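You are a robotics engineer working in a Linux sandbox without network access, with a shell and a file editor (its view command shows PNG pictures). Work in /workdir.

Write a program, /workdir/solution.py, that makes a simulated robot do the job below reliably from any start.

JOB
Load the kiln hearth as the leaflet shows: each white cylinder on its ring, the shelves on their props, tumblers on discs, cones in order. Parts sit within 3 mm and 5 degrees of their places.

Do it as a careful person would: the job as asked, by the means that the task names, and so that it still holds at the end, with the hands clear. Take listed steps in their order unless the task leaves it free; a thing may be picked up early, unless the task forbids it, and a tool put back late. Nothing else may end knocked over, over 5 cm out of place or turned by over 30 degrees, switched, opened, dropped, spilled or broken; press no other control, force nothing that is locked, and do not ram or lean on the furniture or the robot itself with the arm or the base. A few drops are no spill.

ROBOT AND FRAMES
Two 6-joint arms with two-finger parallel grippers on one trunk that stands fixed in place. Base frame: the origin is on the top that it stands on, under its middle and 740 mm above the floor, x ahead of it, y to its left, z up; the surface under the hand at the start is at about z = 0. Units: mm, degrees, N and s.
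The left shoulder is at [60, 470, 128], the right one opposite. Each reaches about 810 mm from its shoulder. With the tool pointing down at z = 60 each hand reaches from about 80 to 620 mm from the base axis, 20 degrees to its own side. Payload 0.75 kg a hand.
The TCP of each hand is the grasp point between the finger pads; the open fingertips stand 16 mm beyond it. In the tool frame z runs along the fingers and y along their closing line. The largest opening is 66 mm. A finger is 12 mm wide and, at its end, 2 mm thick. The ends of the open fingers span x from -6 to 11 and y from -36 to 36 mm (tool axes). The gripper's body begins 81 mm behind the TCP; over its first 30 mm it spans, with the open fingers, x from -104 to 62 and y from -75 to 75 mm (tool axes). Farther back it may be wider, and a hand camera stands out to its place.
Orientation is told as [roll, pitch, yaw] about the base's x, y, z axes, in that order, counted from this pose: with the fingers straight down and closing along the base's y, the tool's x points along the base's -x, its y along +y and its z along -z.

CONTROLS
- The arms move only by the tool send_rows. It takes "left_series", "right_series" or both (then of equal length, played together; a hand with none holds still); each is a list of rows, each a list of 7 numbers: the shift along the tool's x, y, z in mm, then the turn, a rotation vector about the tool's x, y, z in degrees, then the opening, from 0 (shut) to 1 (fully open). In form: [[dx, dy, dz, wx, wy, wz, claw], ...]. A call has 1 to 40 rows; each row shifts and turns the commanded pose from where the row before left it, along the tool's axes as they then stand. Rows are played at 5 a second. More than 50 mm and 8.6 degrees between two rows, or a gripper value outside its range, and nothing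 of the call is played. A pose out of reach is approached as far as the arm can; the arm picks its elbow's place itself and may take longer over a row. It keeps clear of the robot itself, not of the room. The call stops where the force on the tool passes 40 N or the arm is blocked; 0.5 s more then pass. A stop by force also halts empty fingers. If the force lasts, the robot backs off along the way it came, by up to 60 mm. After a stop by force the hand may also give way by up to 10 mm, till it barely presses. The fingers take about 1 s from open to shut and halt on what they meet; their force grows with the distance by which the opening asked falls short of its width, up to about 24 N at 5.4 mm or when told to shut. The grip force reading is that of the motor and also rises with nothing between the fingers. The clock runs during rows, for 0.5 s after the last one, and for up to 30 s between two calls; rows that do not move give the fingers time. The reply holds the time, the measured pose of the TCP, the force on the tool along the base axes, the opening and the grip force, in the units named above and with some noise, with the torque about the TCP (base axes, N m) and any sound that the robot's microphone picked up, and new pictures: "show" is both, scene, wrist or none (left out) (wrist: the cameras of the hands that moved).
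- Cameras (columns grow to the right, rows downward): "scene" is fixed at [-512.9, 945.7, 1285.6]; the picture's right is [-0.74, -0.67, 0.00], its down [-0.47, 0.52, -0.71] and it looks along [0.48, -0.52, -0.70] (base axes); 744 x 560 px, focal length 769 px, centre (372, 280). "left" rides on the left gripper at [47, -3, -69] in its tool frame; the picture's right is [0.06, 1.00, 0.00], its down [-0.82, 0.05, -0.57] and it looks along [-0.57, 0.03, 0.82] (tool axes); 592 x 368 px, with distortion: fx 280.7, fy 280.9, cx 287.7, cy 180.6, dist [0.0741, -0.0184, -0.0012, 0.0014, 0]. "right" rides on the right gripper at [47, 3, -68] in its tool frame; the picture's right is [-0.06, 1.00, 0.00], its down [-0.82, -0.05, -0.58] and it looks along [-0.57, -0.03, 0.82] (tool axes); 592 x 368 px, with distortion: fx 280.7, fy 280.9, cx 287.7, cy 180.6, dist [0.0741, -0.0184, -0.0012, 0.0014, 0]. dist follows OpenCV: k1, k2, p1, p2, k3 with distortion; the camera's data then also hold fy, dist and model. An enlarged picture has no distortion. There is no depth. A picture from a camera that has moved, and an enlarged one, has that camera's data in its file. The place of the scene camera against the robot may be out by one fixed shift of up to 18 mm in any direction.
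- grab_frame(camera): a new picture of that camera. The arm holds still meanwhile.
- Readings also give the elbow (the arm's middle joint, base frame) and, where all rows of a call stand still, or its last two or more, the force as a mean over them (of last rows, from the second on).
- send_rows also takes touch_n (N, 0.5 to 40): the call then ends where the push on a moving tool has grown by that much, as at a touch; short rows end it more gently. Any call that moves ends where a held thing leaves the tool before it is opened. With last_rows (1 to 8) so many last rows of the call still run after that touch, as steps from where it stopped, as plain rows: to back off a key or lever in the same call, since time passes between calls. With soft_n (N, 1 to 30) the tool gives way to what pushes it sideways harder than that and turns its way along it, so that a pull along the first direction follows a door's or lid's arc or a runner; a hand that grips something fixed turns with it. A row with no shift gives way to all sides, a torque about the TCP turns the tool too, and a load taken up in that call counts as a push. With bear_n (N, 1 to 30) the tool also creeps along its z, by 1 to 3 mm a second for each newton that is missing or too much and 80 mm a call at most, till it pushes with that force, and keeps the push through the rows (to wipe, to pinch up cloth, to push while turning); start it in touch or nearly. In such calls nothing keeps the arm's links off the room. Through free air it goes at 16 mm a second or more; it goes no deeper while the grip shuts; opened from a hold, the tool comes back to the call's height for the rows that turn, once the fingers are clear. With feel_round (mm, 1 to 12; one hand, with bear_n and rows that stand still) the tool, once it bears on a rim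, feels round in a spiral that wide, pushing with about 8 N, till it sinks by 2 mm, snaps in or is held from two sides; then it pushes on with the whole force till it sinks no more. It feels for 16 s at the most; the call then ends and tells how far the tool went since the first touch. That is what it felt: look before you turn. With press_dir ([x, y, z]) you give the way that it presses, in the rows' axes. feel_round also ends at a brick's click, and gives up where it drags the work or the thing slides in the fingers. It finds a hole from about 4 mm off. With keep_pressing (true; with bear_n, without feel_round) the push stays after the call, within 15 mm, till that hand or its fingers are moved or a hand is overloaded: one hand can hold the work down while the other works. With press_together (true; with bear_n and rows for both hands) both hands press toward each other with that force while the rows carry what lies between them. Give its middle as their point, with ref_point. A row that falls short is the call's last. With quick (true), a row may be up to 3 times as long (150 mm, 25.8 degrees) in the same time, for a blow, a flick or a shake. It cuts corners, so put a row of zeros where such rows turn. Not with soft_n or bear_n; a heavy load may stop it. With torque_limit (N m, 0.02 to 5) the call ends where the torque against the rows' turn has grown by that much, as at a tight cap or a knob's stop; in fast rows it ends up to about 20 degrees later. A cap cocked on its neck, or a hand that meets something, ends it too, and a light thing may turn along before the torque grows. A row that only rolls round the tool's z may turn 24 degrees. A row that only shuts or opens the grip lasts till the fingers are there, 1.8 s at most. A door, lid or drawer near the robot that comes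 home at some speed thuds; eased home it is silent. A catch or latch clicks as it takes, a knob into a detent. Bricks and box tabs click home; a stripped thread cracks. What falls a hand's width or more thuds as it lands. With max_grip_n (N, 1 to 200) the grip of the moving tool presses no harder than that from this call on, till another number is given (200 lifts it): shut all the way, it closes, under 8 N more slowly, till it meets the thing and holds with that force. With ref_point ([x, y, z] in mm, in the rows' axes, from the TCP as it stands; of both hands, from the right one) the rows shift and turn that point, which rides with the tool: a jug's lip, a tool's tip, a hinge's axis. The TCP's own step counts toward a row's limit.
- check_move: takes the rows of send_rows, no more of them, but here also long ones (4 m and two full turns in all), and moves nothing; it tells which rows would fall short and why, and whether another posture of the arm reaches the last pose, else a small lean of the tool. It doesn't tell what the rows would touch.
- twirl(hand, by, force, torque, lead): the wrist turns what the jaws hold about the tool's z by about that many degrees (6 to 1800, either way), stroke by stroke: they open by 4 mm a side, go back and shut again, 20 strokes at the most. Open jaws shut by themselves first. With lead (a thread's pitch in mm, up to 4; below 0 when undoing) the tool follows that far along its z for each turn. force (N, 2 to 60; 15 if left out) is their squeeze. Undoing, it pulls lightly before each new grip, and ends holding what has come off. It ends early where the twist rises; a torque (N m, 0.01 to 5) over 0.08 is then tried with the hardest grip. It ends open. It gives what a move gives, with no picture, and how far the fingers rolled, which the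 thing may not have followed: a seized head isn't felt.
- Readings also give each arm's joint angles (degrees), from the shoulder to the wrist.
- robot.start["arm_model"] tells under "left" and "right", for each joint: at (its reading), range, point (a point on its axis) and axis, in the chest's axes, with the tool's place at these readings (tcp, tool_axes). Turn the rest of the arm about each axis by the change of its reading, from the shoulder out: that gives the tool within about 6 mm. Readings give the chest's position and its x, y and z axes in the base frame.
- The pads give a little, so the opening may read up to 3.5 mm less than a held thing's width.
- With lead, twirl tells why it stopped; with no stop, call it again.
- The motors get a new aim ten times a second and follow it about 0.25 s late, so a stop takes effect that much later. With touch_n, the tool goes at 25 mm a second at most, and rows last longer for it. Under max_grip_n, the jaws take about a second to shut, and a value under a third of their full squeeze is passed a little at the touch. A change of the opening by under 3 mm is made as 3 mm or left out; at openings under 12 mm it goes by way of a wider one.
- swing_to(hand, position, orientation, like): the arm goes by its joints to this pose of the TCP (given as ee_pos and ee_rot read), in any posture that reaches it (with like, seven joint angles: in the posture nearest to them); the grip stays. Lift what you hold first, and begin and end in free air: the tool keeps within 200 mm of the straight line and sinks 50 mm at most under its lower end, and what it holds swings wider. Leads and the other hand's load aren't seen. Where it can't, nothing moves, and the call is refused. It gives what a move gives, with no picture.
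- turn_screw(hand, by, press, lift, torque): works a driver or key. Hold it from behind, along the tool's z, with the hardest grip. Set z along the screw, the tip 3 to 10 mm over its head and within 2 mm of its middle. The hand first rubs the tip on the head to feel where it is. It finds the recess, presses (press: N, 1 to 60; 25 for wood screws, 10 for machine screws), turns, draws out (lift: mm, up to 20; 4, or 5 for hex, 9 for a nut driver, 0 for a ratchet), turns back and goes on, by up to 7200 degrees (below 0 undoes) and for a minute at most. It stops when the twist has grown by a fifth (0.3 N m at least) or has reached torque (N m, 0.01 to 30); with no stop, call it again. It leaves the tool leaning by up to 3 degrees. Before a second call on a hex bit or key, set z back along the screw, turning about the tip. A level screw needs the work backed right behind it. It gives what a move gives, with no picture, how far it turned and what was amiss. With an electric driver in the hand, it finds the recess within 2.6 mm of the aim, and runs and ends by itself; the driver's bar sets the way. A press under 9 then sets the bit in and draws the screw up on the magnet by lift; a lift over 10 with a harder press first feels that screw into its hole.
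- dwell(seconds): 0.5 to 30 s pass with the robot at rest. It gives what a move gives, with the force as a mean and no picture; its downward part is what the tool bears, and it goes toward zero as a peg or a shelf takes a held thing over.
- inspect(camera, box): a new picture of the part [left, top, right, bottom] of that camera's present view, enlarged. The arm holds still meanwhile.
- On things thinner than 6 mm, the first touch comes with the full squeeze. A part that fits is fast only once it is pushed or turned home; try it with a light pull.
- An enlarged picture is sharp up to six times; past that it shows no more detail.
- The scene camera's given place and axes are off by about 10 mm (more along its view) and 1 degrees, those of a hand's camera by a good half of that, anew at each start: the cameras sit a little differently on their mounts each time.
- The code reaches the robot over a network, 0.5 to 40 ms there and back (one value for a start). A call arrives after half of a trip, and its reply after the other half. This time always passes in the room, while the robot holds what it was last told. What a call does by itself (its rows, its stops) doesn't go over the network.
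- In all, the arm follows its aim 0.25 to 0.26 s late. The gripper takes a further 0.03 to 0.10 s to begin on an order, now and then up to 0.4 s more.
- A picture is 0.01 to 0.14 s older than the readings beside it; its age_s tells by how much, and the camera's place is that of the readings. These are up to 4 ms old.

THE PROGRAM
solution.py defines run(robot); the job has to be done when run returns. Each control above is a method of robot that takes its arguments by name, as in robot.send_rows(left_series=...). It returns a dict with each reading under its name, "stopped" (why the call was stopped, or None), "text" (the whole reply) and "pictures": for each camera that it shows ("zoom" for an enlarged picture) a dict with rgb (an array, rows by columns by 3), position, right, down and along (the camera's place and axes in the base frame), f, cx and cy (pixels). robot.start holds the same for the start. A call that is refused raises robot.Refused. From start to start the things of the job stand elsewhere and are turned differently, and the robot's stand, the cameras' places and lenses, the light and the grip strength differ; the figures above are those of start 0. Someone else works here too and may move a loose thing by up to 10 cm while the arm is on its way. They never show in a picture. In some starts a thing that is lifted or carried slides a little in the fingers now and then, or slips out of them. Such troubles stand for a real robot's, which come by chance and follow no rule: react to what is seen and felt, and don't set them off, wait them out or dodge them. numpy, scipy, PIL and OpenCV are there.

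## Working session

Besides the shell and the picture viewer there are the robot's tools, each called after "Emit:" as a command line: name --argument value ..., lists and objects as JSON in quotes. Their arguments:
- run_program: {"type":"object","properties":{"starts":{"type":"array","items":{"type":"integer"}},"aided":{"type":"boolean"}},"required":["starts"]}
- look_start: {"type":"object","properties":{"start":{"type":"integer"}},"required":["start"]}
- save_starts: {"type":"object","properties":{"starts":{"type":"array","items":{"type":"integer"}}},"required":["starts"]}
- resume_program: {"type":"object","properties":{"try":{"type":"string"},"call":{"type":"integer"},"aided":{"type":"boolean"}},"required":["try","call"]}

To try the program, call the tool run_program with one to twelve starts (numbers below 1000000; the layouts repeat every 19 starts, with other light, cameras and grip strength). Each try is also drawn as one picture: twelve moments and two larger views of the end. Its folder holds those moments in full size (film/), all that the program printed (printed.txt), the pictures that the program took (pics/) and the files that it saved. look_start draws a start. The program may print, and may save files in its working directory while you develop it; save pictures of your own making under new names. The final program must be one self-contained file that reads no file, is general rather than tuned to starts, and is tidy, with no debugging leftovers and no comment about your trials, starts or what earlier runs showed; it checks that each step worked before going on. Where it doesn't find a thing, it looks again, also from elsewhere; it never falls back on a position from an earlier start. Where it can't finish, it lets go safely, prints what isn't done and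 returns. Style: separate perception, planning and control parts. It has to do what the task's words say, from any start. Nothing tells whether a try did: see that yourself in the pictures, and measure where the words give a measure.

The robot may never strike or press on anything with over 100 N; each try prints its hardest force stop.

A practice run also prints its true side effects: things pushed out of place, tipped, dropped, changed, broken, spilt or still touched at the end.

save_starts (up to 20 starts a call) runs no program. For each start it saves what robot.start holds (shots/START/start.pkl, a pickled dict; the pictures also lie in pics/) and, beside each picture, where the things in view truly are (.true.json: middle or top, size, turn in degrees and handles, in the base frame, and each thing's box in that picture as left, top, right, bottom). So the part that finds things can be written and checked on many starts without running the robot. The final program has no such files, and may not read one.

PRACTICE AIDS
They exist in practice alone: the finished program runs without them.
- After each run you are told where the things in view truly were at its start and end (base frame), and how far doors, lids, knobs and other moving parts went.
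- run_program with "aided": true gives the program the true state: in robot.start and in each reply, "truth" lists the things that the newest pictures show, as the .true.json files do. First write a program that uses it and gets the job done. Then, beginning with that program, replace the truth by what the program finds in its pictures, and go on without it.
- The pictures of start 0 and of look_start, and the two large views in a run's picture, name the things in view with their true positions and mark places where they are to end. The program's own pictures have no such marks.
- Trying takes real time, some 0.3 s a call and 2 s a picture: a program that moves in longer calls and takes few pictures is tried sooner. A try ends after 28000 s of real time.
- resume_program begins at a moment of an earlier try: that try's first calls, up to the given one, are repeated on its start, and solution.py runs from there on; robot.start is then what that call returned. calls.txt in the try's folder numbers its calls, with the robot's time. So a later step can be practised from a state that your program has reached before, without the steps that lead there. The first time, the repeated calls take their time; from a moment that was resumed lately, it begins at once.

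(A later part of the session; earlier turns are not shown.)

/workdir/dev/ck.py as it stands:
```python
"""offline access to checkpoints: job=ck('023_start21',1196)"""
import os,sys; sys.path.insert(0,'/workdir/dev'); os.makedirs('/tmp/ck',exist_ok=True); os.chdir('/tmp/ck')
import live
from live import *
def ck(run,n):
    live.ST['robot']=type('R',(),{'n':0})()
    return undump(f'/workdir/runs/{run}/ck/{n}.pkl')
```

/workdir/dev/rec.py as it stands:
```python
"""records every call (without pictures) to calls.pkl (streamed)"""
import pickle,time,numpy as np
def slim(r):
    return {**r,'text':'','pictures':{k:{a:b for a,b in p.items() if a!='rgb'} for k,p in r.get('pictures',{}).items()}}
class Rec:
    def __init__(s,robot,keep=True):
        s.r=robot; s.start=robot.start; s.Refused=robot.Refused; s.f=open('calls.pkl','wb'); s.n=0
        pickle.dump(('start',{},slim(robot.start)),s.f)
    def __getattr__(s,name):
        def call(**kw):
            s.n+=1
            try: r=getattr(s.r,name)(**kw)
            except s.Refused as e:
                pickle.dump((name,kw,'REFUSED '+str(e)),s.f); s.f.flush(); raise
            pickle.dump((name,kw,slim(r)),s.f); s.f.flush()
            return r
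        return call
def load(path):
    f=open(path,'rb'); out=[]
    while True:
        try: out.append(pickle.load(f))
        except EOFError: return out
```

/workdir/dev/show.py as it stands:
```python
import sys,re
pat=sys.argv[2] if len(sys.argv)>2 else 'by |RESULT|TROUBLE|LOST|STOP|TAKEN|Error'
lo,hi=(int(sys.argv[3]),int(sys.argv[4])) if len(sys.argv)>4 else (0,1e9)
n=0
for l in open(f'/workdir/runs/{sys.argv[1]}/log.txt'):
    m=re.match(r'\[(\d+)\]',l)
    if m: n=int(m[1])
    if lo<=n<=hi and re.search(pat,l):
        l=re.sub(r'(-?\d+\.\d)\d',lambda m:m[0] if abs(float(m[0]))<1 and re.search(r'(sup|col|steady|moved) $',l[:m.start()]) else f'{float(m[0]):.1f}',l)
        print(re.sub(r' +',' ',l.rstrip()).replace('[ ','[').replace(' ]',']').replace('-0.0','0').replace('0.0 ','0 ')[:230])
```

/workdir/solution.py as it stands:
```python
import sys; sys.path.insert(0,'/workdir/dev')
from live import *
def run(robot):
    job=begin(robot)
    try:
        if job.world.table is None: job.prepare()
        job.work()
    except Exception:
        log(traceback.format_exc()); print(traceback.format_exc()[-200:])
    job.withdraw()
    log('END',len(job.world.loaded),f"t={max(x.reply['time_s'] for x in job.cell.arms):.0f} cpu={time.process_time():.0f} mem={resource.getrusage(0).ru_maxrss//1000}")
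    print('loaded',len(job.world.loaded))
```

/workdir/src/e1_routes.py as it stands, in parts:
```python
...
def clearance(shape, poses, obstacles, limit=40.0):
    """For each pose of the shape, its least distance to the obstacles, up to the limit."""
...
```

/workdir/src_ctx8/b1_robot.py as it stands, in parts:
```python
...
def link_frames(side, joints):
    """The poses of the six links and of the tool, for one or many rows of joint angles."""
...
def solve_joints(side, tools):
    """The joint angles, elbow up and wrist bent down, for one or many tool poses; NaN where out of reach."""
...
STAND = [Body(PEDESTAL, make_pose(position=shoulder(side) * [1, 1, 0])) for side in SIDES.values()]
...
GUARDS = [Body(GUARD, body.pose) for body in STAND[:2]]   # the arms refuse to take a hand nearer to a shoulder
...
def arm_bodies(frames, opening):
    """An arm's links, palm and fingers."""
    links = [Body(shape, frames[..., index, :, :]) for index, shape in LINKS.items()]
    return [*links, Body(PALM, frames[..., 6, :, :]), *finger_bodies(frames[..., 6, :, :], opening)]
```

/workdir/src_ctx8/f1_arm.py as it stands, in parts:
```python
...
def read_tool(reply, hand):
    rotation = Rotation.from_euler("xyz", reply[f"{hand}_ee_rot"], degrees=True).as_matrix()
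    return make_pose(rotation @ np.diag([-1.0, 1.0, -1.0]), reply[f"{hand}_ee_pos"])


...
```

```bash
cd /workdir; python dev/show.py 029_start63 '.' 757 975 | grep -v "settled\|near\|CHECK" | cut -c1-150 | head -150
```

```text
[757] drift [-0.3 -0.3 0.4 0.2 -0.2 0.1] sup 0.74 ev 151 scene [0.1 -0.1 0.1] 0.8/573
[757] sight [0.1 1.1 0.5 0.1 -0.2 -0.8] sup 0.67 ev 59
[757] RESULT tile 1.5 mm 0.8 deg
[757] yellow cone: yellow cone at [576.2 -313.0 30.] by right tilt 40 skew 0 cost 7.8 final True to [322.1 117.4 161.]
[759] sight [0.2 0.1 0.3 -0. -0.1 1.0] sup 0.92 ev 72
[761] sight [0.1 -0.2 0.8 -0. -0.1 0] sup 0.93 ev 70
[766] sight [0 -0.1 0.5 0 -0.1 -0.1] sup 0.96 ev 72
[768] at grasp [0.2 0.5 1.3 0 0 0]
[769] gap 9.2 of 9.8 [0 0.7 1.5 0.1 0 0.1]
[770] closed [-0.2 0 -0.2 -0.4 0.2 -0.4] sup 0.83 ev 33
[772] held steady 0.87/35 moved 0.89/35 [0.2 0.1 -0.5 -0.3 0.2 0.3]
[774] held steady 0.94/38 moved 0.97/38 [0.3 0.1 -0.6 -0.6 0.2 0.7]
[777] drift [-0.2 0.3 0.2 0 0 -0.1] sup 0.81 ev 86 scene [0.3 -0.1 -0.2] 0.8/154
[777] plaque [0. -0. -0. -0. 0. 0] 0.8/81
[777] held steady 0.94/38 moved 0.97/38 [0.3 0.1 -0.6 -0.6 0.2 0.7]
[777] afar [0. 0. 0. 0. 0. 0.] 0.0/0
[781] drift [-0.2 -0.1 -0.6 0 0 0.1] sup 0.83 ev 83 scene [0.2 -0.1 0.0] 0.9/173
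[781] plaque [0.1 0.1 0 0. -0. -0.6] 0.7/37
[781] held steady 0.88/35 moved 0.91/36 [0.3 0.1 -0.6 -0.4 0.2 0.6]
[781] afar [0. 0. 0. 0. 0. 0.] 0.0/0
[785] drift [-0.1 -0.1 0.1 0.1 -0.1 -0.1] sup 0.78 ev 84 scene [0.1 -0.2 0.2] 0.8/147
[785] plaque [0 0 -0. 0. 0. -0.1] 0.7/46
[785] held steady 0.91/36 moved 0.95/37 [0.3 0.1 -0.6 -0.6 0.1 0.8]
[785] afar [0. 0. 0. 0. 0. 0.] 0.0/0
[788] lowered [0.5 -0.1 12.] [0.5 -0.2 10. 0 0.1 -0.3] [-8.3 -13.9 -6.8]
[797] lowered [-0.2 0.5 12.0] [-0.4 -0.8 1.0 0.2 -0.1 -0.2] [0.1 0.2 1.2]
[800] drift [-0.1 -0.5 0.5 0.3 -0.1 -0.2] sup 0.74 ev 71 scene [0.2 -0.1 0.0] 0.8/119
[800] plaque [-0.1 -0.1 0 -0. 0. -0.1] 0.6/40
[800] held steady 0.89/29 moved 0.94/30 [0.2 0.1 -0.7 -0.2 0.1 0.5]
[800] afar [0. 0. 0. 0. 0. 0.] 0.0/0
[800] at goal [-0.1 -0.4 0.7 -0.2 -0. 0.2]
[805] drift [0.2 -0.5 -0.3 0.3 0 0.8] sup 0.71 ev 204 scene [0.2 -0.6 0.5] 0.7/266
[805] plaque [0 -0.1 0 -0. 0. 0.1] 0.8/182
[805] sight [-0.6 0.1 0.8 -0.1 0.1 -1.7] sup 0.88 ev 66
[805] RESULT yellow cone 1.1 mm 1.8 deg
[805] pink cone: pink cone at [104.8 -164.2 30.] by right tilt 40 skew 0 cost 5.0 final True to [324.1 83.4 161.0]
[807] sight [0.2 -1.2 0.2 0 0 -1.3] sup 0.93 ev 70
[811] sight [-0.1 0 0.2 -0.1 0 0] sup 0.89 ev 67
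[814] sight [0.2 0.1 -0.1 -0.1 0 -0.5] sup 0.84 ev 63
[815] at grasp [-0.7 -0.6 -1.5 -0.2 0.1 0.1]
[816] gap 9.6 of 9.8 [-0.6 -0.5 -1.4 -0.1 0 0.1]
[817] closed [-0.3 0.2 -0.3 -0.1 0.1 0.3] sup 0.93 ev 37
[819] held steady 0.93/38 moved 0.94/38 [0.2 0.1 -0.4 -0.2 0.2 0.1]
[821] held steady 0.93/38 moved 0.96/39 [0.2 0.1 -0.6 -0.4 0.2 0.3]
[824] drift [-0.2 -0.5 0.1 0.3 0 0.2] sup 0.74 ev 162 scene [0.1 -0.7 0.9] 0.8/197
[824] plaque [0.2 0.1 -0. -0. -0. 0.3] 0.8/55
[824] held steady 0.93/37 moved 0.96/38 [0.2 0.1 -0.5 -0.4 0.2 0.3]
[824] afar [0. 0. 0. 0. 0. 0.] 0.0/0
[828] drift [-0.1 -0.8 -0.6 0.3 0.1 -0.1] sup 0.79 ev 154 scene [0.2 -0.2 0.3] 0.8/175
[828] plaque [0 0 0 -0. 0. 0] 0.7/61
[828] held steady 0.92/37 moved 0.96/37 [0.1 0.1 -0.4 -0.6 0.2 0.6]
[828] afar [0. 0. 0. 0. 0. 0.] 0.0/0
[832] drift [0.2 0.4 0 0 0.1 -0.2] sup 0.80 ev 147 scene [0.2 -0.1 0.1] 0.8/185
[832] plaque [-0.1 0 0 -0. -0. -0.2] 0.7/67
[832] held steady 0.90/36 moved 0.93/36 [0.1 0.1 -0.5 -0.5 0.1 0.4]
[832] afar [0. 0. 0. 0. 0. 0.] 0.0/0
[842] lowered [0.4 0.7 12.6] [-0.8 0.8 1.8 0.4 0.2 -0.2] [-2.4 -3.9 -2.2]
[845] drift [-1. -0.1 -0.4 0.1 0 -0.3] sup 0.75 ev 124 scene [0.2 0.1 -0.1] 0.8/163
[845] plaque [-0.4 -0.3 0 -0. -0. -0.5] 0.7/65
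[845] held steady 0.83/25 moved 0.80/42 [2.9 -1.2 -2.4 10.6 3.1 -9.5] TAKEN
[845] afar [0. 0. 0. 0. 0. 0.] 0.0/0
[845] at goal [-1.1 1.2 5.7 3.4 2.4 14.8]
[848] held steady 0.71/28 moved 0.73/34 [-0.1 0.3 -1.3 -0.1 -1.2 -0.6]
[851] drift [-0.3 0.5 -0.3 0.1 -0.3 0.3] sup 0.70 ev 200 scene [0.2 -0.2 0.2] 0.8/81
[851] plaque [-0.1 0 0 -0. -0. -0.1] 0.7/73
[851] held steady 0.69/28 moved 0.70/35 [1.3 0.1 -3.1 3.6 -0.4 -4.2]
[851] afar [0. 0. 0. 0. 0. 0.] 0.0/0
[855] drift [0 -0.3 0.4 -0.2 0 -0.1] sup 0.75 ev 163 scene [0.1 -1.1 0.9] 0.8/104
[855] plaque [0 0. 0 -0. 0. 0] 0.7/66
[855] held steady 0.71/28 moved 0.68/36 [1.0 0.4 -4.1 3.8 -1.8 -5.0]
[855] afar [0. 0. 0. 0. 0. 0.] 0.0/0
[859] drift [0 0 0.1 0 -0.1 0.0] sup 0.76 ev 156 scene [0.1 0 0.0] 0.8/88
[859] plaque [0 0 0 -0. 0. 0.0] 0.7/69
[859] held steady 0.71/28 moved 0.72/33 [1. 0.4 -4.1 3.7 -0.9 -4.4]
[859] afar [0. 0. 0. 0. 0. 0.] 0.0/0
[868] lowered [0.7 0.1 14.0] [0.5 1.4 13.9 0.8 -0.2 -0.1] [4.8 7.8 6.2]
[877] lowered [-0.4 0.2 13.8] [-0.7 0.7 13.6 0.4 -0.5 0.2] [-1.1 -3.9 1.7]
[887] lowered [-0.5 0.9 13.2] [-0.4 1.6 12.5 0.6 -0.1 0.0] [-0.2 2.5 8.5]
[890] drift [0. 0. 0. 0. 0. 0.] sup 0.42 ev 86 scene [0.1 -0. 0.1] 0.7/82
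[890] plaque [-0.5 -1.1 -0. -0. 0. -0.6] 0.3/34
[890] held steady 0.26/11 moved 0.68/36 [2.4 0.4 -3.7 0.9 -11.7 -0.2] TAKEN
[890] afar [0. 0. 0. 0. 0. 0.] 0.0/0
[890] at goal [-0.1 0.8 16.5 -10.8 2.7 0.3]
[893] held steady 0.53/30 moved 0.65/32 [0.3 0.3 -1.4 -0.4 0.9 0.3]
[895] held steady 0.52/29 moved 0.60/34 [0.5 0.3 -1.4 -0.4 1.3 0.1]
[898] drift [0. 0. 0. 0. 0. 0.] sup 0.38 ev 39 scene [0.1 -0.1 0.0] 0.9/22
[898] plaque [-0.6 0 0. -0. -0. -0.8] 0.3/27
[898] held steady 0.51/29 moved 0.62/34 [0.6 0.4 -1.3 -0.5 1.4 0.2]
[898] afar [0. 0. 0. 0. 0. 0.] 0.0/0
[902] drift [0.3 0.1 -0.7 0 -0.1 -0.1] sup 0.49 ev 108 scene [0.1 -0.2 0.2] 0.7/45
[902] plaque [-0.6 0.5 -0. -0. -0. -0.5] 0.2/21
[902] held steady 0.48/27 moved 0.68/31 [0.5 0.3 -1.1 -0.4 1.6 0.6]
[902] afar [0. 0. 0. 0. 0. 0.] 0.0/0
[906] drift [0.8 -0.6 0.7 -0. 0 -0.] sup 0.49 ev 93 scene [0.1 -0.2 0.1] 0.6/42
[906] plaque [-0.5 -0.7 -0. -0. -0. -0.6] 0.2/20
[906] held steady 0.52/29 moved 0.73/30 [-0.6 0.5 -0.1 -2.7 0.1 1.9]
[906] afar [0. 0. 0. 0. 0. 0.] 0.0/0
[915] lowered [1.0 0.4 17.7] [0.7 0.4 17.6 0.6 -0.4 0.2] [0.8 2. 10.1]
[924] lowered [0.8 0.7 17.2] [0.5 0.3 17.1 0.5 -0.4 0] [-0.5 1.5 16.4]
[934] lowered [0.3 -0.1 14.7] [0.1 0.2 13.4 0.4 -0.2 0.2] [-7.7 -12. 20.1]
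[937] drift [2.1 -1.3 2.0 0.2 0.2 -0.6] sup 0.52 ev 112 scene [0.1 -0.3 0.1] 0.6/51
[937] plaque [-0.5 -1.3 0 -0. -0. -1.0] 0.4/34
[937] held steady 0.10/6 moved 0.74/30 [-0.1 -0.1 -0.4 -1.2 11.0 0.8] TAKEN
[937] afar [0. 0. 0. 0. 0. 0.] 0.0/0
[937] at goal [-1.5 0.6 11.2 10.9 -2.8 -0.1]
[940] held steady 0.11/5 moved 0.73/33 [1.4 0.6 -7.7 -0.6 3.4 7.6] TAKEN
[942] held steady 0.53/23 moved 0.65/24 [0.3 0.2 -1.5 -0.5 0.2 0.5]
[944] held steady 0.56/24 moved 0.73/22 [-1.5 0 2.6 -0.9 3.8 -3.0]
[947] drift [0.1 -0.3 1.1 0.5 0 -0.1] sup 0.59 ev 159 scene [0.3 -0.5 0.3] 0.7/100
[947] plaque [-0.5 0 0. -0. 0. -0.7] 0.6/60
[947] held steady 0.56/24 moved 0.70/23 [1.7 0.3 -0.4 -0.4 2.5 -0.3]
[947] afar [0. 0. 0. 0. 0. 0.] 0.0/0
[951] drift [0.4 0.3 -1.4 -0.2 0.1 -0.3] sup 0.61 ev 109 scene [0 -1.2 1.] 0.7/117
[951] plaque [0.1 0.1 0 -0. 0. -0.2] 0.6/50
[951] held steady 0.46/19 moved 0.70/29 [8.1 0.2 -6.9 -1.1 -3.5 1.1] TAKEN
[951] afar [0. 0. 0. 0. 0. 0.] 0.0/0
[955] drift [1.4 1.3 -1.5 0.1 0.2 0.3] sup 0.61 ev 126 scene [0.1 -0.1 0.1] 0.8/49
[955] plaque [0.3 0 -0. -0. 0. 0.7] 0.7/76
[955] held steady 0.50/22 moved 0.67/33 [-0.7 -0.3 0 -1.1 -0.9 2.8] TAKEN
[955] afar [0. 0. 0. 0. 0. 0.] 0.0/0
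[964] lowered [0.2 1.0 19.3] [0.7 0.5 19.4 0.7 -0.2 0.0] [0.5 1.8 19.4]
[972] STOP time_s: 1092.7
left_ee_pos: [182.0, 469.0, 292.0]
left_ee_rot: [0.0, -6.7, 0.2]
left_wrist_force: [0.0, 1.1, -0.5]
left_wrist_torque: [0.0, 0.0, 0]
left_finger_gap: 66.0
left_gripper_force: 0.0
left_joint angles: [0.6, -46.9, 0.0, 114.6, -0.1, 105.7, 0.7]
left_elbow: [-119.0, 472.0, 375.9]
right_ee_pos: [332.0, 79.9, 161.2]
right_ee_rot: [12.2, 37.2, -80.8]
right_wrist_force: [-0.6, 1.0, 1.0]
right_wrist_torque: [0.1, -0.1, 0.0]
right_finger_gap: 0.0
right_gripper_force: 23.1
right_joint angles: [59.7, 29.0, 0.0, 69.7, 17.4, 45.4, 136.3]
right_elbow: [159.8, -299.8, 361.9]
right joints allow a turn about the tool's z of: [40.0, -310.0]
chest position: [0, 0.1, 128.0]
chest axes: [[1.0, 0.0, 0.0], [0.0, 1.0, 0.0], [0.0, 0.0, 1.0]]
stops so far: 1, the hardest at 40 N
stopped in row 4 (right hand): the force on the tool passed its limit at 40 N (the readings are from after the stop); the commanded pose is now the me
[972] TROUBLE the right arm stopped: stopped in row 4 (right hand): the force on the tool passed its limit at 40 N (the readings are from after the st
[973] LOST the pink cone slipped out
```

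```bash
cd /workdir; python dev/show.py 029_start67 '.' 945 1032 | grep -v "settled\|near\|CHECK\|check [nwmrfl]\|check [gb]" | cut -c1-130 | head -60; echo; python dev/show.py 029_start67 'goal|lowered|TAKEN|RESULT|check .* cone|check plaque|plaque \[' 1082 1170 | cut -c1-130
```

```text
[953] lowered [0.4 -0.3 11.6] [1.2 1.2 1.8 0.6 -0.1 -0.2] [8.2 14.6 7.]
[956] drift [0.1 1.9 -0.4 -0.4 0.1 -0.3] sup 0.59 ev 193 scene [-0.1 -0.5 0.7] 0.7/174
[956] plaque [0.1 0.1 0. 0. -0. 0.1] 0.8/68
[956] held steady 0.86/27 moved 0.88/29 [0.2 -0.1 -0.3 -0.3 0 0.5]
[956] afar [0. 0. 0. 0. 0. 0.] 0.0/0
[956] at goal [0.8 -0.8 2.1 1.0 -0.1 0.1]
[961] drift [0.3 0.1 -1.1 -0.2 -0.1 0.3] sup 0.63 ev 324 scene [0.2 -0.1 0.7] 0.6/345
[961] plaque [0 0.2 0 0. 0. 0.1] 0.7/136
[961] sight [0.8 0.5 0.1 0 0. -0.7] sup 0.76 ev 66
[961] RESULT pink cone 0.8 mm 0.8 deg
[961] purple cone: purple cone at [352.4 -413.0 30.] by right tilt 40 skew 0 cost 4.5 final True to [315.1 95.9 160.9]
[963] sight [0.8 -0.2 0.4 0 -0. -1.8] sup 0.75 ev 70
[965] sight [-0.3 0.1 0.7 0 0 0] sup 0.86 ev 86
[969] sight [-0.2 -0. 0.1 -0.1 -0.1 -0.2] sup 0.88 ev 80
[972] at grasp [-1.3 -0.1 -1.0 -0.1 0.3 0.3]
[973] gap 9.3 of 9.8 [-0.7 -0.2 -0.3 -0.2 0.2 0.2]
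[974] closed [0.3 0.2 0.2 0.4 0.4 0.4] sup 0.86 ev 34
[976] held steady 0.83/34 moved 0.88/35 [0.4 -0.3 -1.2 0.9 -0.1 0.2]
[979] held steady 0.72/29 moved 0.82/32 [0.3 -0.3 -1.3 0.3 0. 0.6]
[982] drift [0.6 1.6 -1.1 -0.2 0.2 -0.4] sup 0.63 ev 420 scene [0.2 -0.2 0.6] 0.6/268
[982] plaque [0.1 0.1 0 0. -0. 0.1] 0.8/100
[982] held steady 0.73/29 moved 0.84/33 [0.3 -0.3 -1.3 0.9 -0.1 0.1]
[982] afar [0. 0. 0. 0. 0. 0.] 0.0/0
[986] drift [-0.2 0.3 0.1 0.2 0.2 -0.2] sup 0.62 ev 304 scene [0.1 0.1 0.3] 0.7/298
[986] plaque [0.2 0.1 0 0. -0. 0.4] 0.8/92
[986] held steady 0.60/24 moved 0.85/33 [0.1 -0.2 -1.3 0.2 -0.1 0.7] TAKEN
[986] afar [0. 0. 0. 0. 0. 0.] 0.0/0
[990] drift [0 -0.3 0.2 -0.1 0.1 0.] sup 0.63 ev 293 scene [0.1 0.3 0.1] 0.7/308
[990] plaque [0 0 0. -0. -0. 0] 0.8/88
[990] held steady 0.71/29 moved 0.86/35 [0.2 -0.1 0 0 0.1 0.0]
[990] afar [0. 0. 0. 0. 0. 0.] 0.0/0
[998] lowered [0.1 0.5 12.0] [-0.3 1.5 2.2 0.6 -0.2 0.1] [-3.7 -5.5 -1.5]
[1001] drift [0.4 1.8 -0.1 -0.3 0.1 -0.5] sup 0.60 ev 218 scene [0.1 0.1 0.2] 0.6/273
[1001] plaque [0 0 0. -0. 0. 0.] 0.8/89
[1001] held steady 0.72/26 moved 0.87/30 [0.2 -0.2 -0.1 -0.2 -0.1 0.3]
[1001] afar [0. 0. 0. 0. 0. 0.] 0.0/0
[1001] at goal [-0.4 -0.2 2.0 0.8 -0.2 0.6]
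[1006] drift [0.1 0.2 -0.5 -0.2 -0.2 0.2] sup 0.54 ev 440 scene [0.2 0.2 0.3] 0.6/390
[1006] plaque [0. 0 0 0. -0. -0.2] 0.7/159
[1006] sight [-0.5 0.6 0.1 0. -0.1 0.3] sup 0.81 ev 67
[1006] RESULT purple cone 0.6 mm 0.5 deg
[1012] review left 4 sup 0.56 [-0.2 -0.2 0 0 -0.2 0]
[1018] review right 4 sup 0.62 [-0.2 -0.1 0.3 0.1 0 -0.1]
[1019] check plaque 1.2 sup 0.78/338
[1019] check tile 0.7 sup 0.72/161
[1019] check yellow cone 4.4 sup 0.40/122
[1019] check pink cone 0.3 sup 0.73/136
[1019] check purple cone 0.3 sup 0.82/161
[1024] review left 4 sup 0.73 [-0.6 -0.1 0.3 0 -0.2 0]
[1030] review right 4 sup 0.64 [-0.5 0 0.1 -0.1 -0.1 -0.1]
[1031] check plaque 1.2 sup 0.77/342
[1031] check yellow cone 3.2 sup 0.52/96
[1031] FAULT plaque 1.2
[1031] FAULT yellow cone 3.2
[1031] plaque: yellow cone at [319.2 162.0 161.8] by left tilt 15 skew 0 cost 1.7 final False to [320. 310. 39.]

[1082] RESULT plaque 1.4 mm 0 deg
[1102] plaque [-0.1 -0.2 0 0 0. -0.1] 0.8/106
[1106] plaque [0 -0.1 0 -0. -0. 0.1] 0.8/100
[1106] held steady 0.75/38 moved 0.93/50 [0.8 -0.1 -0.7 -0.3 -0.5 0.1] TAKEN
[1110] plaque [-0.1 -0.6 0 -0. -0. -0.1] 0.8/89
[1114] lowered [0.2 0.2 11.8] [0 -0.3 0.5 0 -0.3 -0.1] [-3.8 4.4 0.6]
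[1117] plaque [-0.1 0 0 -0. -0. -0.2] 0.8/85
[1117] held steady 0.69/27 moved 0.92/38 [0.1 0.5 -2.5 -1.3 -3.0 -5.1] TAKEN
[1117] at goal [-0.2 -1.3 3.5 1.9 0.7 4.9]
[1121] plaque [-0.3 0.1 0 0. 0. -0.8] 0.8/116
[1125] plaque [0.2 0 0 0 0. 0.3] 0.8/95
[1125] held steady 0.60/31 moved 0.91/47 [-0.3 -0.5 0.3 0.2 0.7 3.5] TAKEN
[1129] plaque [0 -1.0 0 0. 0. 0] 0.8/95
[1129] held steady 0.41/21 moved 0.91/52 [0.3 -0.4 -1.2 -0.2 -0.3 -0.5] TAKEN
[1136] lowered [-0.1 0.3 11.7] [-0.3 0.2 1.3 -0.2 -0.3 -0.1] [-1. 2. 2.]
[1139] plaque [0.1 0 0 0. 0. 0.2] 0.8/87
[1139] held steady 0.43/16 moved 0.93/36 [-0.3 -0.3 -0.5 -0.1 0.3 0.8] TAKEN
[1139] at goal [-0.2 0 1.6 -0.3 -0.2 -0.8]
[1144] plaque [0.1 -0.1 0 -0. -0. 0.2] 0.8/124
[1144] RESULT yellow cone 1.8 mm 3.0 deg
[1156] check plaque 0.6 sup 0.75/358
[1156] check yellow cone 0 sup 0.68/126
[1156] check pink cone 3.3 sup 0.52/118
[1156] check purple cone 1.3 sup 0.47/142
[1168] check pink cone 1.4 sup 0.52/151
[1168] check purple cone 0.2 sup 0.84/148
```

```bash
cd /workdir; python dev/show.py 029_start61 '.' 157 310 | grep -v "settled\|near\|CHECK" | cut -c1-150 | head -24; echo;  python dev/show.py 029_start61 '.' 421 480 | grep -v "settled\|near\|CHECK\|afar" | cut -c1-130 | head -40; echo; python dev/show.py 029_start61 '.' 1002 1012 | grep -v "settled\|near\|CHECK\|left_\|chest" | cut -c1-330
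```

```text
[157] drift [-0. -0.1 -0.1 0 0 0.1] sup 0.82 ev 246 scene [0 0.2 0.5] 0.8/163
[157] sight [-0.2 -0.7 -1.0 0 -0.1 -0.3] sup 0.56 ev 63
[157] RESULT narrow cylinder 0.8 mm 0 deg
[157] wide cylinder: wide cylinder at [310.5 -102.2 71.3] by right tilt 51 skew 0 cost 26.2 final False to [160. -160. 28.]
[159] sight [0.2 -0.6 0.5 0.1 -0.3 -0.5] sup 0.54 ev 55
[163] sight [-0.8 0.6 -0.2 -0.8 -2.4 6.1] sup 0.54 ev 52
[167] sight [0 -0.1 -0.8 -0. 0. -0.] sup 0.59 ev 57
[170] at grasp [0.4 0.2 -1.1 0.1 0 -0.3]
[171] gap 0 of 56.0 [0 -0.2 -1.6 -0.1 0 -0.2]
[171] TROUBLE the fingers did not close squarely on the wide cylinder
[178] review left 4 sup 0.81 [-0.2 0.6 0.4 -0.1 0.1 0]
[184] review right 4 sup 0.80 [0.1 -0.1 -0.2 0 0.1 0.0]
[185] check narrow cylinder 0.2 sup 0.63/187
[185] wide cylinder: wide cylinder at [309.8 -102.4 70.] by right tilt 50 skew 0 cost 27.5 final False to [160. -160. 28.]
[187] sight [-1.1 3.0 -0.3 0. -0. 0] sup 0.11 ev 8
[187] TROUBLE the wide cylinder is not where it should be
[188] LOST the wide cylinder is not where it should be
[294] found wide cylinder [425.9 -642.1 24.9] tilt 0 sup 0.79 col 0.95
[299] review left 4 sup 0.81 [-0.2 0.2 0.3 0. 0.1 0]
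[305] review right 4 sup 0.83 [0 0.1 0 0 0.1 0]
[306] check narrow cylinder 0.2 sup 0.65/202
[306] wide cylinder: wide cylinder at [425.9 -642.1 24.] by right tilt 10 skew 0 cost 1.2 final True to [400.1 -83.6 70.]
[308] sight [0.6 0.9 -0.1 0 0 -0.] sup 0.79 ev 92

[421] drift [0.1 -0.2 0 -0.1 0.1 0] sup 0.82 ev 264 scene [0.2 -0.1 -0.9] 0.7/250
[421] sight [0.5 0.5 -0.3 0 0 -0.4] sup 0.86 ev 142
[421] RESULT rear right prop 0.7 mm 0.4 deg
[421] front right prop: prop at [580. 296.5 37.5] by left tilt 40 skew 0 cost 9.4 final True to [298.8 -161.0 78.5]
[424] sight [0.1 1.3 0.3 0 0 0.3] sup 0.92 ev 65
[428] sight [0 -0.3 0 0 0 0] sup 0.92 ev 67
[430] sight [0.2 0.1 -0.1 0 -0.1 0.0] sup 0.94 ev 76
[431] at grasp [-0.4 0.3 -1.1 0.1 0.1 -0.2]
[432] gap 53.4 of 54.0 [-0.3 0.3 -0.9 0.1 0.1 -0.1]
[433] closed [0.2 -0.1 -0.2 -0.1 0.1 -0.] sup 0.95 ev 76
[435] held steady 0.94/76 moved 0.94/76 [0.1 0 0 -0.1 -0. -0.1]
[438] held steady 0.90/72 moved 0.91/72 [0 0 -0.1 0 0 0.1]
[441] drift [-0.1 0.3 0.2 -0.1 -0.1 0] sup 0.81 ev 305 scene [0.2 0.1 -0.6] 0.8/125
[441] held steady 0.90/72 moved 0.91/72 [0 0 -0.1 0 0 0.1]
[445] drift [0.1 0.2 -0.1 -0.1 -0.1 0.1] sup 0.80 ev 203 scene [0.2 0 -0.7] 0.8/116
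[445] held steady 0.55/43 moved 0.92/97 [0.3 -0.3 -0.3 0.1 -2.6 -0.] TAKEN
[455] lowered [0.7 0.8 6.4] [-0.3 0.4 3.7 -0.1 0 -0.3] [3.5 -6.6 3.1]
[462] lowered [-0.1 -0.3 6.8] [-0.6 -1.5 3.1 -0.5 0.1 0.2] [-5.9 10.4 -1.5]
[472] lowered [0.5 0.2 4.5] [0 -1.1 2.9 -0.5 0.3 0.2] [-0.6 2.5 0.6]
[475] drift [0 0.5 -0.1 -0.1 0 0.1] sup 0.71 ev 161 scene [0.2 0.1 -0.6] 0.9/114
[475] held steady 0.17/19 moved 0.96/128 [0.6 -0.2 -0.6 -0. -5.9 0.1] TAKEN
[475] at goal [0.2 1.5 3.4 5.5 -1.0 0.0]
[476] TROUBLE the prop can't be set down as it is held
[479] held steady 0.90/121 moved 0.97/129 [0.1 -0.2 0.1 -0.1 -0.1 -0.1]

[1002] drift [-0.2 0.6 -1.0 -0.2 -0.2 -0.1] sup 0.70 ev 298 scene [-0.3 -0.1 0] 0.7/389
[1002] sight [0.2 0.4 1.7 0 -0.3 0.8] sup 0.75 ev 131
[1002] RESULT tile 0.7 mm 0.8 deg
[1002] yellow cone: yellow cone at [183.8 -421.1 30.] by right tilt 30 skew 0 cost 3.4 final True to [329.3 3.5 161.]
[1004] sight [-0.4 0.6 0.2 0 -0.1 0.5] sup 0.85 ev 92
[1008] sight [0.2 0.2 0.2 0 -0.1 0.1] sup 0.87 ev 93
[1011] STOP time_s: 1138.7
right_ee_pos: [183.3, -417.2, 93.9]
right_ee_rot: [2.2, 31.9, 28.5]
right_wrist_force: [1.0, 1.8, 6.5]
right_wrist_torque: [-0.2, 0.3, 0]
right_finger_gap: 19.5
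right_gripper_force: 0.1
right_joint angles: [23.7, -12.5, 0.0, 137.2, -0.4, 87.3, -4.1]
right_elbow: [54.0, -473.0, 434.1]
right hand out of reach, approached as far as the arm can: row 2 (row 2: the arm would meet the robot's body; short by 3.0 mm and 0 degrees)
right joints allow a turn about the tool's z of: [180.0, -170.0]
[1011] TROUBLE the right arm stopped: a row fell short
[1012] yellow cone: yellow cone at [183.6 -420.3 30.] by right tilt 30 skew 0 cost 4.2 final True to [329.3 3.5 161.]
```

```bash
cd /workdir; grep -h "found" runs/029_*/log.txt runs/028_*/log.txt | awk '{for(i=1;i<=NF;i++) if($i=="sup" && $(i+1)<0.67) print}' | cut -c1-100; sed -n 1,100p src/b1_robot.py | grep -v "^$" | grep -n "STAND\|GUARD\|LINKS\|PALM\|USABLE\|RANGE" -A4 | cut -c1-170 | head -50; cat > /tmp/t2.py <<'E'
import sys; sys.path.insert(0,'/workdir/dev')
from ck import *
import rec
C=rec.load('/workdir/runs/029_start61/calls.pkl')
for n in (1008,1011,1017,1020,1027,1031):
    r=C[n][2]
    if C[n][0]=='inspect':
        while C[n][0]=='inspect': n-=1
        r=C[n][2]
    q=solve_joints(-1,read_tool(r,'right')); B=arm_bodies(link_frames(-1,q[None]),20)
    print(n,q,r['right_ee_pos'],[round(clearance(b.shape,b.pose,STAND,99)[0]) for b in B],[round(clearance(b.shape,b.pose,GUARDS,99)[0]) for b in B])
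E
python /tmp/t2.py
```

```text
[121]   found wide cylinder [ 310.46 -102.24   72.03] tilt 177 sup 0.46 col 0.46
[103]   found yellow cone [  96.7  -179.08   29.49] tilt 1 sup 0.66 col 0.89
[103]   found pink cone [ 461.81 -226.23   40.6 ] tilt 1 sup 0.63 col 0.68
[1646]   found purple cone [ 280.7  -157.91  129.65] tilt 92 sup 0.62 col 0.68
[1685]   found plaque [ 192.42 -156.53   34.86] tilt 103 sup 0.51 col 0.69
[1944]   found purple cone [ 273.08 -150.54  132.28] tilt 91 sup 0.56 col 0.61
13:USABLE_JOINTS = np.array([[-58, -85, 26, -115, 14, -165], [75.5, 64, 165, 115, 118, 165]], float)
14-CAMERA_PLACE = np.array([47.0, -2.8, -68.5])   # the left hand's camera in its tool's frame, as drawn
15-PARKS = np.array([[waist, lean, bend, 0, 105, 0] for lean, bend in ((-45, 115), (-25, 95)) for waist in (0, 20, -20, 40)], float)
16-def shoulder(side):
17-    return np.array([60.0, 470.0 * side, 128.0])
--
52:    room = np.minimum(joints - USABLE_JOINTS[0], USABLE_JOINTS[1] - joints).min(-1)
53-    return np.nan_to_num(room, nan=-90.0)
54-class ArmModel:
55-    """Where an arm's tool and camera truly are, given the angles that its motors read.
56-    The errors are: six joint offsets, six joint sags, the base's twist and the camera mount's twist.
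1007 [ 23.31 -13.34 136.45  -0.27  89.18  -4.39] [183.1, -418.0, 100.8] [59, 99, 99, 99, 48, 42, 44] [29, 99, 83, 87, 18, 10, 11]
1011 [ 23.69 -12.62 137.2   -0.34  87.38  -4.06] [183.3, -417.2, 93.9] [60, 99, 99, 99, 48, 43, 44] [30, 99, 83, 87, 18, 10, 11]
1017 [ 24.21 -14.55 135.63  -0.24  91.27  -3.55] [181.3, -416.4, 109.6] [58, 99, 99, 99, 47, 42, 43] [28, 99, 87, 86, 17, 16, 16]
1020 [ 23.7  -12.48 137.25  -0.24  87.39  -3.55] [182.8, -417.0, 93.5] [60, 99, 99, 99, 48, 43, 44] [30, 99, 82, 87, 18, 9, 10]
1026 [ -5.21 -11.96 137.31  18.6   93.31  21.81] [187.6, -417.7, 112.7] [61, 99, 99, 99, 50, 62, 38] [31, 99, 74, 76, 18, 28, 19]
1031 [ -5.37  -3.72 141.34  19.18  81.64  18.15] [189.7, -416.9, 62.2] [66, 99, 92, 90, 51, 32, 26] [36, 70, 60, 76, 19, 31, 6]
```

```bash
cd /workdir; ls; ls dev; wc -l src/*.py; cat dev/ed.py; cat dev/build.py
```

```text
data
data_bak
dev
layouts.txt
pics
resume.txt
runs
shots
solution.py
src
src_ctx6
src_ctx8
start0
__pycache__
build.py
c1.py
cal.pkl
ck.py
ed.py
ev.sh
f1.py
f2.py
f3.py
full_stub.py
k1.py
kin.py
lib.py
live.py
m1.py
m2.py
m3.py
m4.py
mont.py
o1.py
p1.py
p2.py
plot.py
r1.py
r2.py
r3.py
rec.py
replay.py
s1.py
s2.py
show.py
sum.py
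t.py
t1.py
t2.py
t2_.py
t3.py
t4.py
tile.py
truth.py
x_wedge.py
x_wedge2.py
z1.py
z2.py
z3.py
z4.py
z5.py
z6.py
z7.py
z8.py
z9.py
   324 src/a_geometry.py
   158 src/b1_robot.py
   198 src/b2_things.py
   288 src/c_vision.py
   170 src/d1_calibration.py
   298 src/d2_finder.py
   196 src/d3_tracking.py
   123 src/e1_routes.py
   216 src/e2_grasps.py
   210 src/e3_transfers.py
   146 src/f1_arm.py
    44 src/g1_cell.py
   187 src/g2_survey.py
   295 src/g3_handling.py
   109 src/h_job.py
  2962 total
def sub(f,a,b,n=1):
    f=f if f[0]=='/' else __import__('glob').glob(f'/workdir/src/{f}*')[0]
    s=open(f).read(); assert s.count(a)>=1,(f,a); open(f,'w').write(s.replace(a,b) if n==0 else s.replace(a,b,n))
def between(f,a,b,new):
    """replace from the start of a up to (not including) b; b=None: to the end"""
    f=f if f[0]=='/' else __import__('glob').glob(f'/workdir/src/{f}*')[0]
    s=open(f).read(); i=s.index(a); j=len(s) if b is None else s.index(b,i+1); open(f,'w').write(s[:i]+new+s[j:])
import glob,re
s=''.join(open(f).read() for f in sorted(glob.glob('/workdir/src/*.py')))
s='\n'.join(l for l in s.split('\n') if not l.endswith('# dev'))
s=s.replace('except Trouble as trouble:\n                if self.grip','except Trouble:\n                if self.grip').replace('except Trouble as trouble:\n            self.recover','except Trouble:\n            self.recover')
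s=re.sub(r'\n{4,}','\n\n\n',s)
open('/workdir/solution.py','w').write(s); compile(s,'solution.py','exec'); print(len(s.split('\n')),'lines')
```

```bash
cd /workdir; cat src/d3_tracking.py
```

```text
# ======================================================================================================
# Perception: what is known of the table, and keeping it up to date
# ======================================================================================================

UNSURVEYED = Body(solids_shape(block((-100, -900, 0), (900, 900, 110)), block((500, -350, 0), (900, 350, 330)),
                               block((660, -900, 0), (900, 900, 1200)), block((-600, 582, 0), (900, 900, 1200)),
                               block((-600, -900, 0), (900, -582, 1200))), np.eye(4))


def nearest_symmetry(kind, pose, other):
    """Of the poses that look the same as the first, the one that is turned least from the other."""
    poses = pose @ kind.symmetries
    best = poses[np.einsum("kij,ij->k", poses[:, :3, :3], other[:3, :3]).argmax()]
    return best if kind.turns else best @ flat_pose(0, 0, 0, yaw_of(inverse(best) @ other))


def seated(thing, slight=2.2):
    """A resting part's pose, rid of the slight tilt and the slight gap to a level that only measuring gave it."""
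    pose, axis = thing.pose, thing.pose[:3, 2] * np.sign(thing.pose[2, 2])
    if angle_between(axis, Z) < slight:
        pose = motion(np.append(np.zeros(3), unit(cross(axis, Z)) * angle_between(axis, Z)), thing.position) @ pose
    gap = min(LEVELS[thing.kind] - transform(pose, thing.shape.corners)[:, 2].min(), key=abs)
    return shifted(pose, gap * Z) if abs(gap) < 4.6 else pose


def misplacement(thing, target):
    """How far a part is from a pose: in mm and in degrees."""
    twist = twist_between(nearest_symmetry(thing.kind, target, thing.pose), thing.pose)
    return np.linalg.norm(twist[:3]), np.linalg.norm(twist[3:])


class World:
    """The fixtures, the parts whose places are known, and which of those are loaded."""

    def __init__(self):
        self.hearth = self.table = None
        self.boards, self.fixtures, self.clutter = [], [UNSURVEYED], []
        self.parts, self.loaded, self.forgotten = [], {}, []

    def bodies(self, *without):
        things = [*STAND, *self.fixtures, *self.clutter, *self.boards, self.hearth, *self.parts]
        return [body for body in things if body is not None and body not in without]

    @property
    def load(self):
        """The hearth, and the loaded parts whose bases are loaded too."""
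        return [self.hearth, *(thing for slot, thing in self.loaded.items() if self.loaded.keys() >= {*slot.bases})]

    @property
    def loose(self):
        return [thing for thing in self.parts if thing not in self.loaded.values()]

    @property
    def supports(self):
        return [*self.boards, *(body for body in self.load if body.shape in (HEARTH, SHELF.shape))]

    @property
    def missing(self):
        counts = {kind: count - sum(thing.kind is kind for thing in self.parts) for kind, count in COUNTS.items()}
        return {kind: count for kind, count in counts.items() if count}

    @property
    def hints(self):
        """Where the missing parts were last seen, and where they belong."""
        things = [*self.forgotten[-6:], *(part(slot.kind, self.target(slot)) for slot in PLAN if slot not in self.loaded)]
        return [thing for thing in things if thing.kind in self.missing]

    def riders(self, thing):
        """The loaded parts that stay in a part while it is set right."""
        return [other for other in self.loaded.values() if thing.kind is PLAQUE and other.kind in CONES]

    def places(self, slot):
        """A slot's pose on the hearth, and on the part that it rests on as that truly lies; a socket has only that."""
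        on_hearth = self.hearth.pose @ slot.pose
        if len(slot.bases) != 1 or slot.bases[0] not in self.loaded:
            return on_hearth, on_hearth
        base = slot.bases[0]
        on_base = nearest_symmetry(base.kind, self.loaded[base].pose, on_hearth) @ inverse(base.pose) @ slot.pose
        return on_base if slot.depth else on_hearth, on_base

    def target(self, slot):
        return blend(*self.places(slot), 0.5)

    def error(self, slot, thing):
        """The largest share of the tolerance by which a part, or a socket in it, is off a place of the slot."""
        errors = [misplacement(thing, place) / TOLERANCE for place in self.places(slot)]
        if slot.kind is PLAQUE:
            sockets = np.outer(SOCKETS, Y)
            offsets = transform(thing.pose, sockets) - transform(self.hearth.pose @ slot.pose, sockets)
            errors += [[(np.linalg.norm(offsets, axis=1).max() + SOCKET_PLAY) / TOLERANCE[0], 0]]
        return np.max(errors)

    def trim_clutter(self, margin):
        """Take in the clutter's outlines, which are drawn generously."""
        for body in self.clutter:
            solid = body.shape.solids[0]
            shares = np.maximum(1 - 2 * margin / np.ptp(solid.corners, axis=0), 0.3)
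            body.shape = solids_shape(Solid(solid.centre + shares * (solid.corners - solid.centre)))

    def unload(self, thing):
        self.loaded = {slot: other for slot, other in self.loaded.items() if other is not thing}

    def forget(self, thing):
        self.unload(thing)
        self.parts.remove(thing)
        self.forgotten.append(thing)


def tool_spread(tool, spread):
    """The covariance of a twist whose standard deviations are given along a tool's axes."""
    axes = np.kron(np.eye(2), tool[:3, :3])
    return axes @ np.diag(np.square(spread)) @ axes.T


def fit_held(views, thing, tool, others):
    """Fit a part in the fingers: as it lay before, unless it has clearly slid, swung or rolled between them."""
    pivot = transform(tool, PADS)

    def fit_from(twist, spread, reach):
        start = motion(twist, pivot)
        fit = register(views, [Body(thing.shape, start @ thing.pose)], pivot, tool_spread(tool, spread), reach, others)
        fit.shift = fit.shift @ start
        return fit

    loose, slides = (3, 0.7, 3, 1.5, 6, 3), [np.zeros(3), 8 * Z, 16 * Z, 8 * X, -8 * X]
    steady = fit_from(np.zeros(6), (0.03,) * 6, 0.0)
    fits = [fit_from(np.zeros(6), loose, reach) for reach in (1.5, 4.0)]
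    if thing.kind in CONES:
        fits += [fit_from(np.append(np.zeros(3), roll * thing.pose[:3, 2]), (2, 2, 2, 6, 6, 6), 3.0) for roll in (0, 30, -30)]
    for swings in ((0,), (12, -12), (25, -25), (45, -45), (70, -70)):
        if max(fit.support for fit in [steady, *fits]) < 0.55:
            fits += [fit_from(np.append(tool[:3, :3] @ slide, tool[:3, 1] * swing), loose, 6.0)
                     for slide in slides for swing in swings]
    moved = max(fits, key=lambda fit: fit.merit)
    log(f"   held steady {steady.support:.2f}/{steady.evidence:.0f} moved {moved.support:.2f}/{moved.evidence:.0f}", twist_between(np.eye(4), inverse(tool) @ moved.shift @ tool, 9 * Z), "TAKEN" if moved.merit > steady.merit + 3 + 0.12 * steady.expected else "")  # dev
    return moved if moved.merit > steady.merit + 3 + 0.12 * steady.expected else steady


def doubt(fit, spread):
    """The covariance that a fit leaves of a prior one, with a floor for the errors of the models."""
    return np.linalg.inv(fit.information + np.linalg.inv(spread)) + np.diag(np.repeat([0.25, 0.1], 3) ** 2)


def line_up(views, bodies, pivot, spread, reach, others):
    """Correct the pose of a camera by its views of bodies whose places are known."""
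    fit = register(views, bodies, pivot, spread, reach, others)
    if fit.support < 0.45:
        fit.shift, fit.information = np.eye(4), np.zeros((6, 6))
    for view in views:
        view.move(inverse(fit.shift) @ view.pose)
    return fit


def fit_resting(views, thing, others, reach):
    """Fit a part at rest: as it is thought to lie, unless it fits as well upright, or clearly better otherwise."""
    def fit_from(pose, reach, sink, lean):
        fit = register(views, [Body(thing.shape, pose)], thing.position, (5, 5, sink, lean, lean, 8), reach, others, play=0.25)
        fit.shift = fit.shift @ pose @ inverse(thing.pose)
        return fit

    tilt = angle_between(thing.pose[:3, 2] * np.sign(thing.pose[2, 2]), Z)
    lean = 0.15 if tilt < 0.5 else 1.0
    best = fit_from(thing.pose, 1.5, 1.0, lean)
    trials = [(thing.pose, 4.0, 1.0, lean, 0.02), (thing.pose, reach, 1.0, lean, 0.05), (thing.pose, reach, 3.0, 6.0, 0.14)]
    if 0.5 < tilt < 15:
        trials.append((seated(thing, 15), reach, 1.0, 0.15, -0.02))
    for *start, margin in trials:
        fit = fit_from(*start)
        if fit.merit > best.merit + margin * best.expected:
            best = fit
    return best


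def still_there(views, thing, others):
    """Whether the views leave it likely that a part is at its place; the first view, if clear, refines the place."""
    fits = [register([view], [thing], thing.position, (4, 4, 1.5, 1, 1, 4), 7.0, others, play=0.5) for view in views]
    log(f"     near {thing.kind.name}", *[f"{f.support:.2f}/{f.expected:.0f} {twist_between(thing.pose, f.shift @ thing.pose)[:3]}" for f in fits])  # dev
    if fits[0].support > 0.66 and fits[0].evidence > 50:
        thing.pose = seated(part(thing.kind, fits[0].shift @ thing.pose))
    telling = [fit for fit in fits if fit.expected > 30]
    return not telling or max(fit.support for fit in telling) > 0.35


def measure_loaded(views, world, slot):
    """Measure a loaded part anew, if the views show enough of it; returns its error, which is infinite if it is gone."""
    thing = world.loaded[slot]
    others = world.bodies(thing)
    fit = fit_resting(showing(views, thing, others), thing, others, 6.0)
    log(f"  check {slot.name} {world.error(slot, part(thing.kind, seated(part(thing.kind, fit.shift @ thing.pose)))):.2f} sup {fit.support:.2f}/{fit.expected:.0f}")  # dev
    if fit.expected > 65:
        if fit.support < 0.3:
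            return np.inf
        thing.pose = seated(part(thing.kind, fit.shift @ thing.pose))
    return world.error(slot, thing)
```

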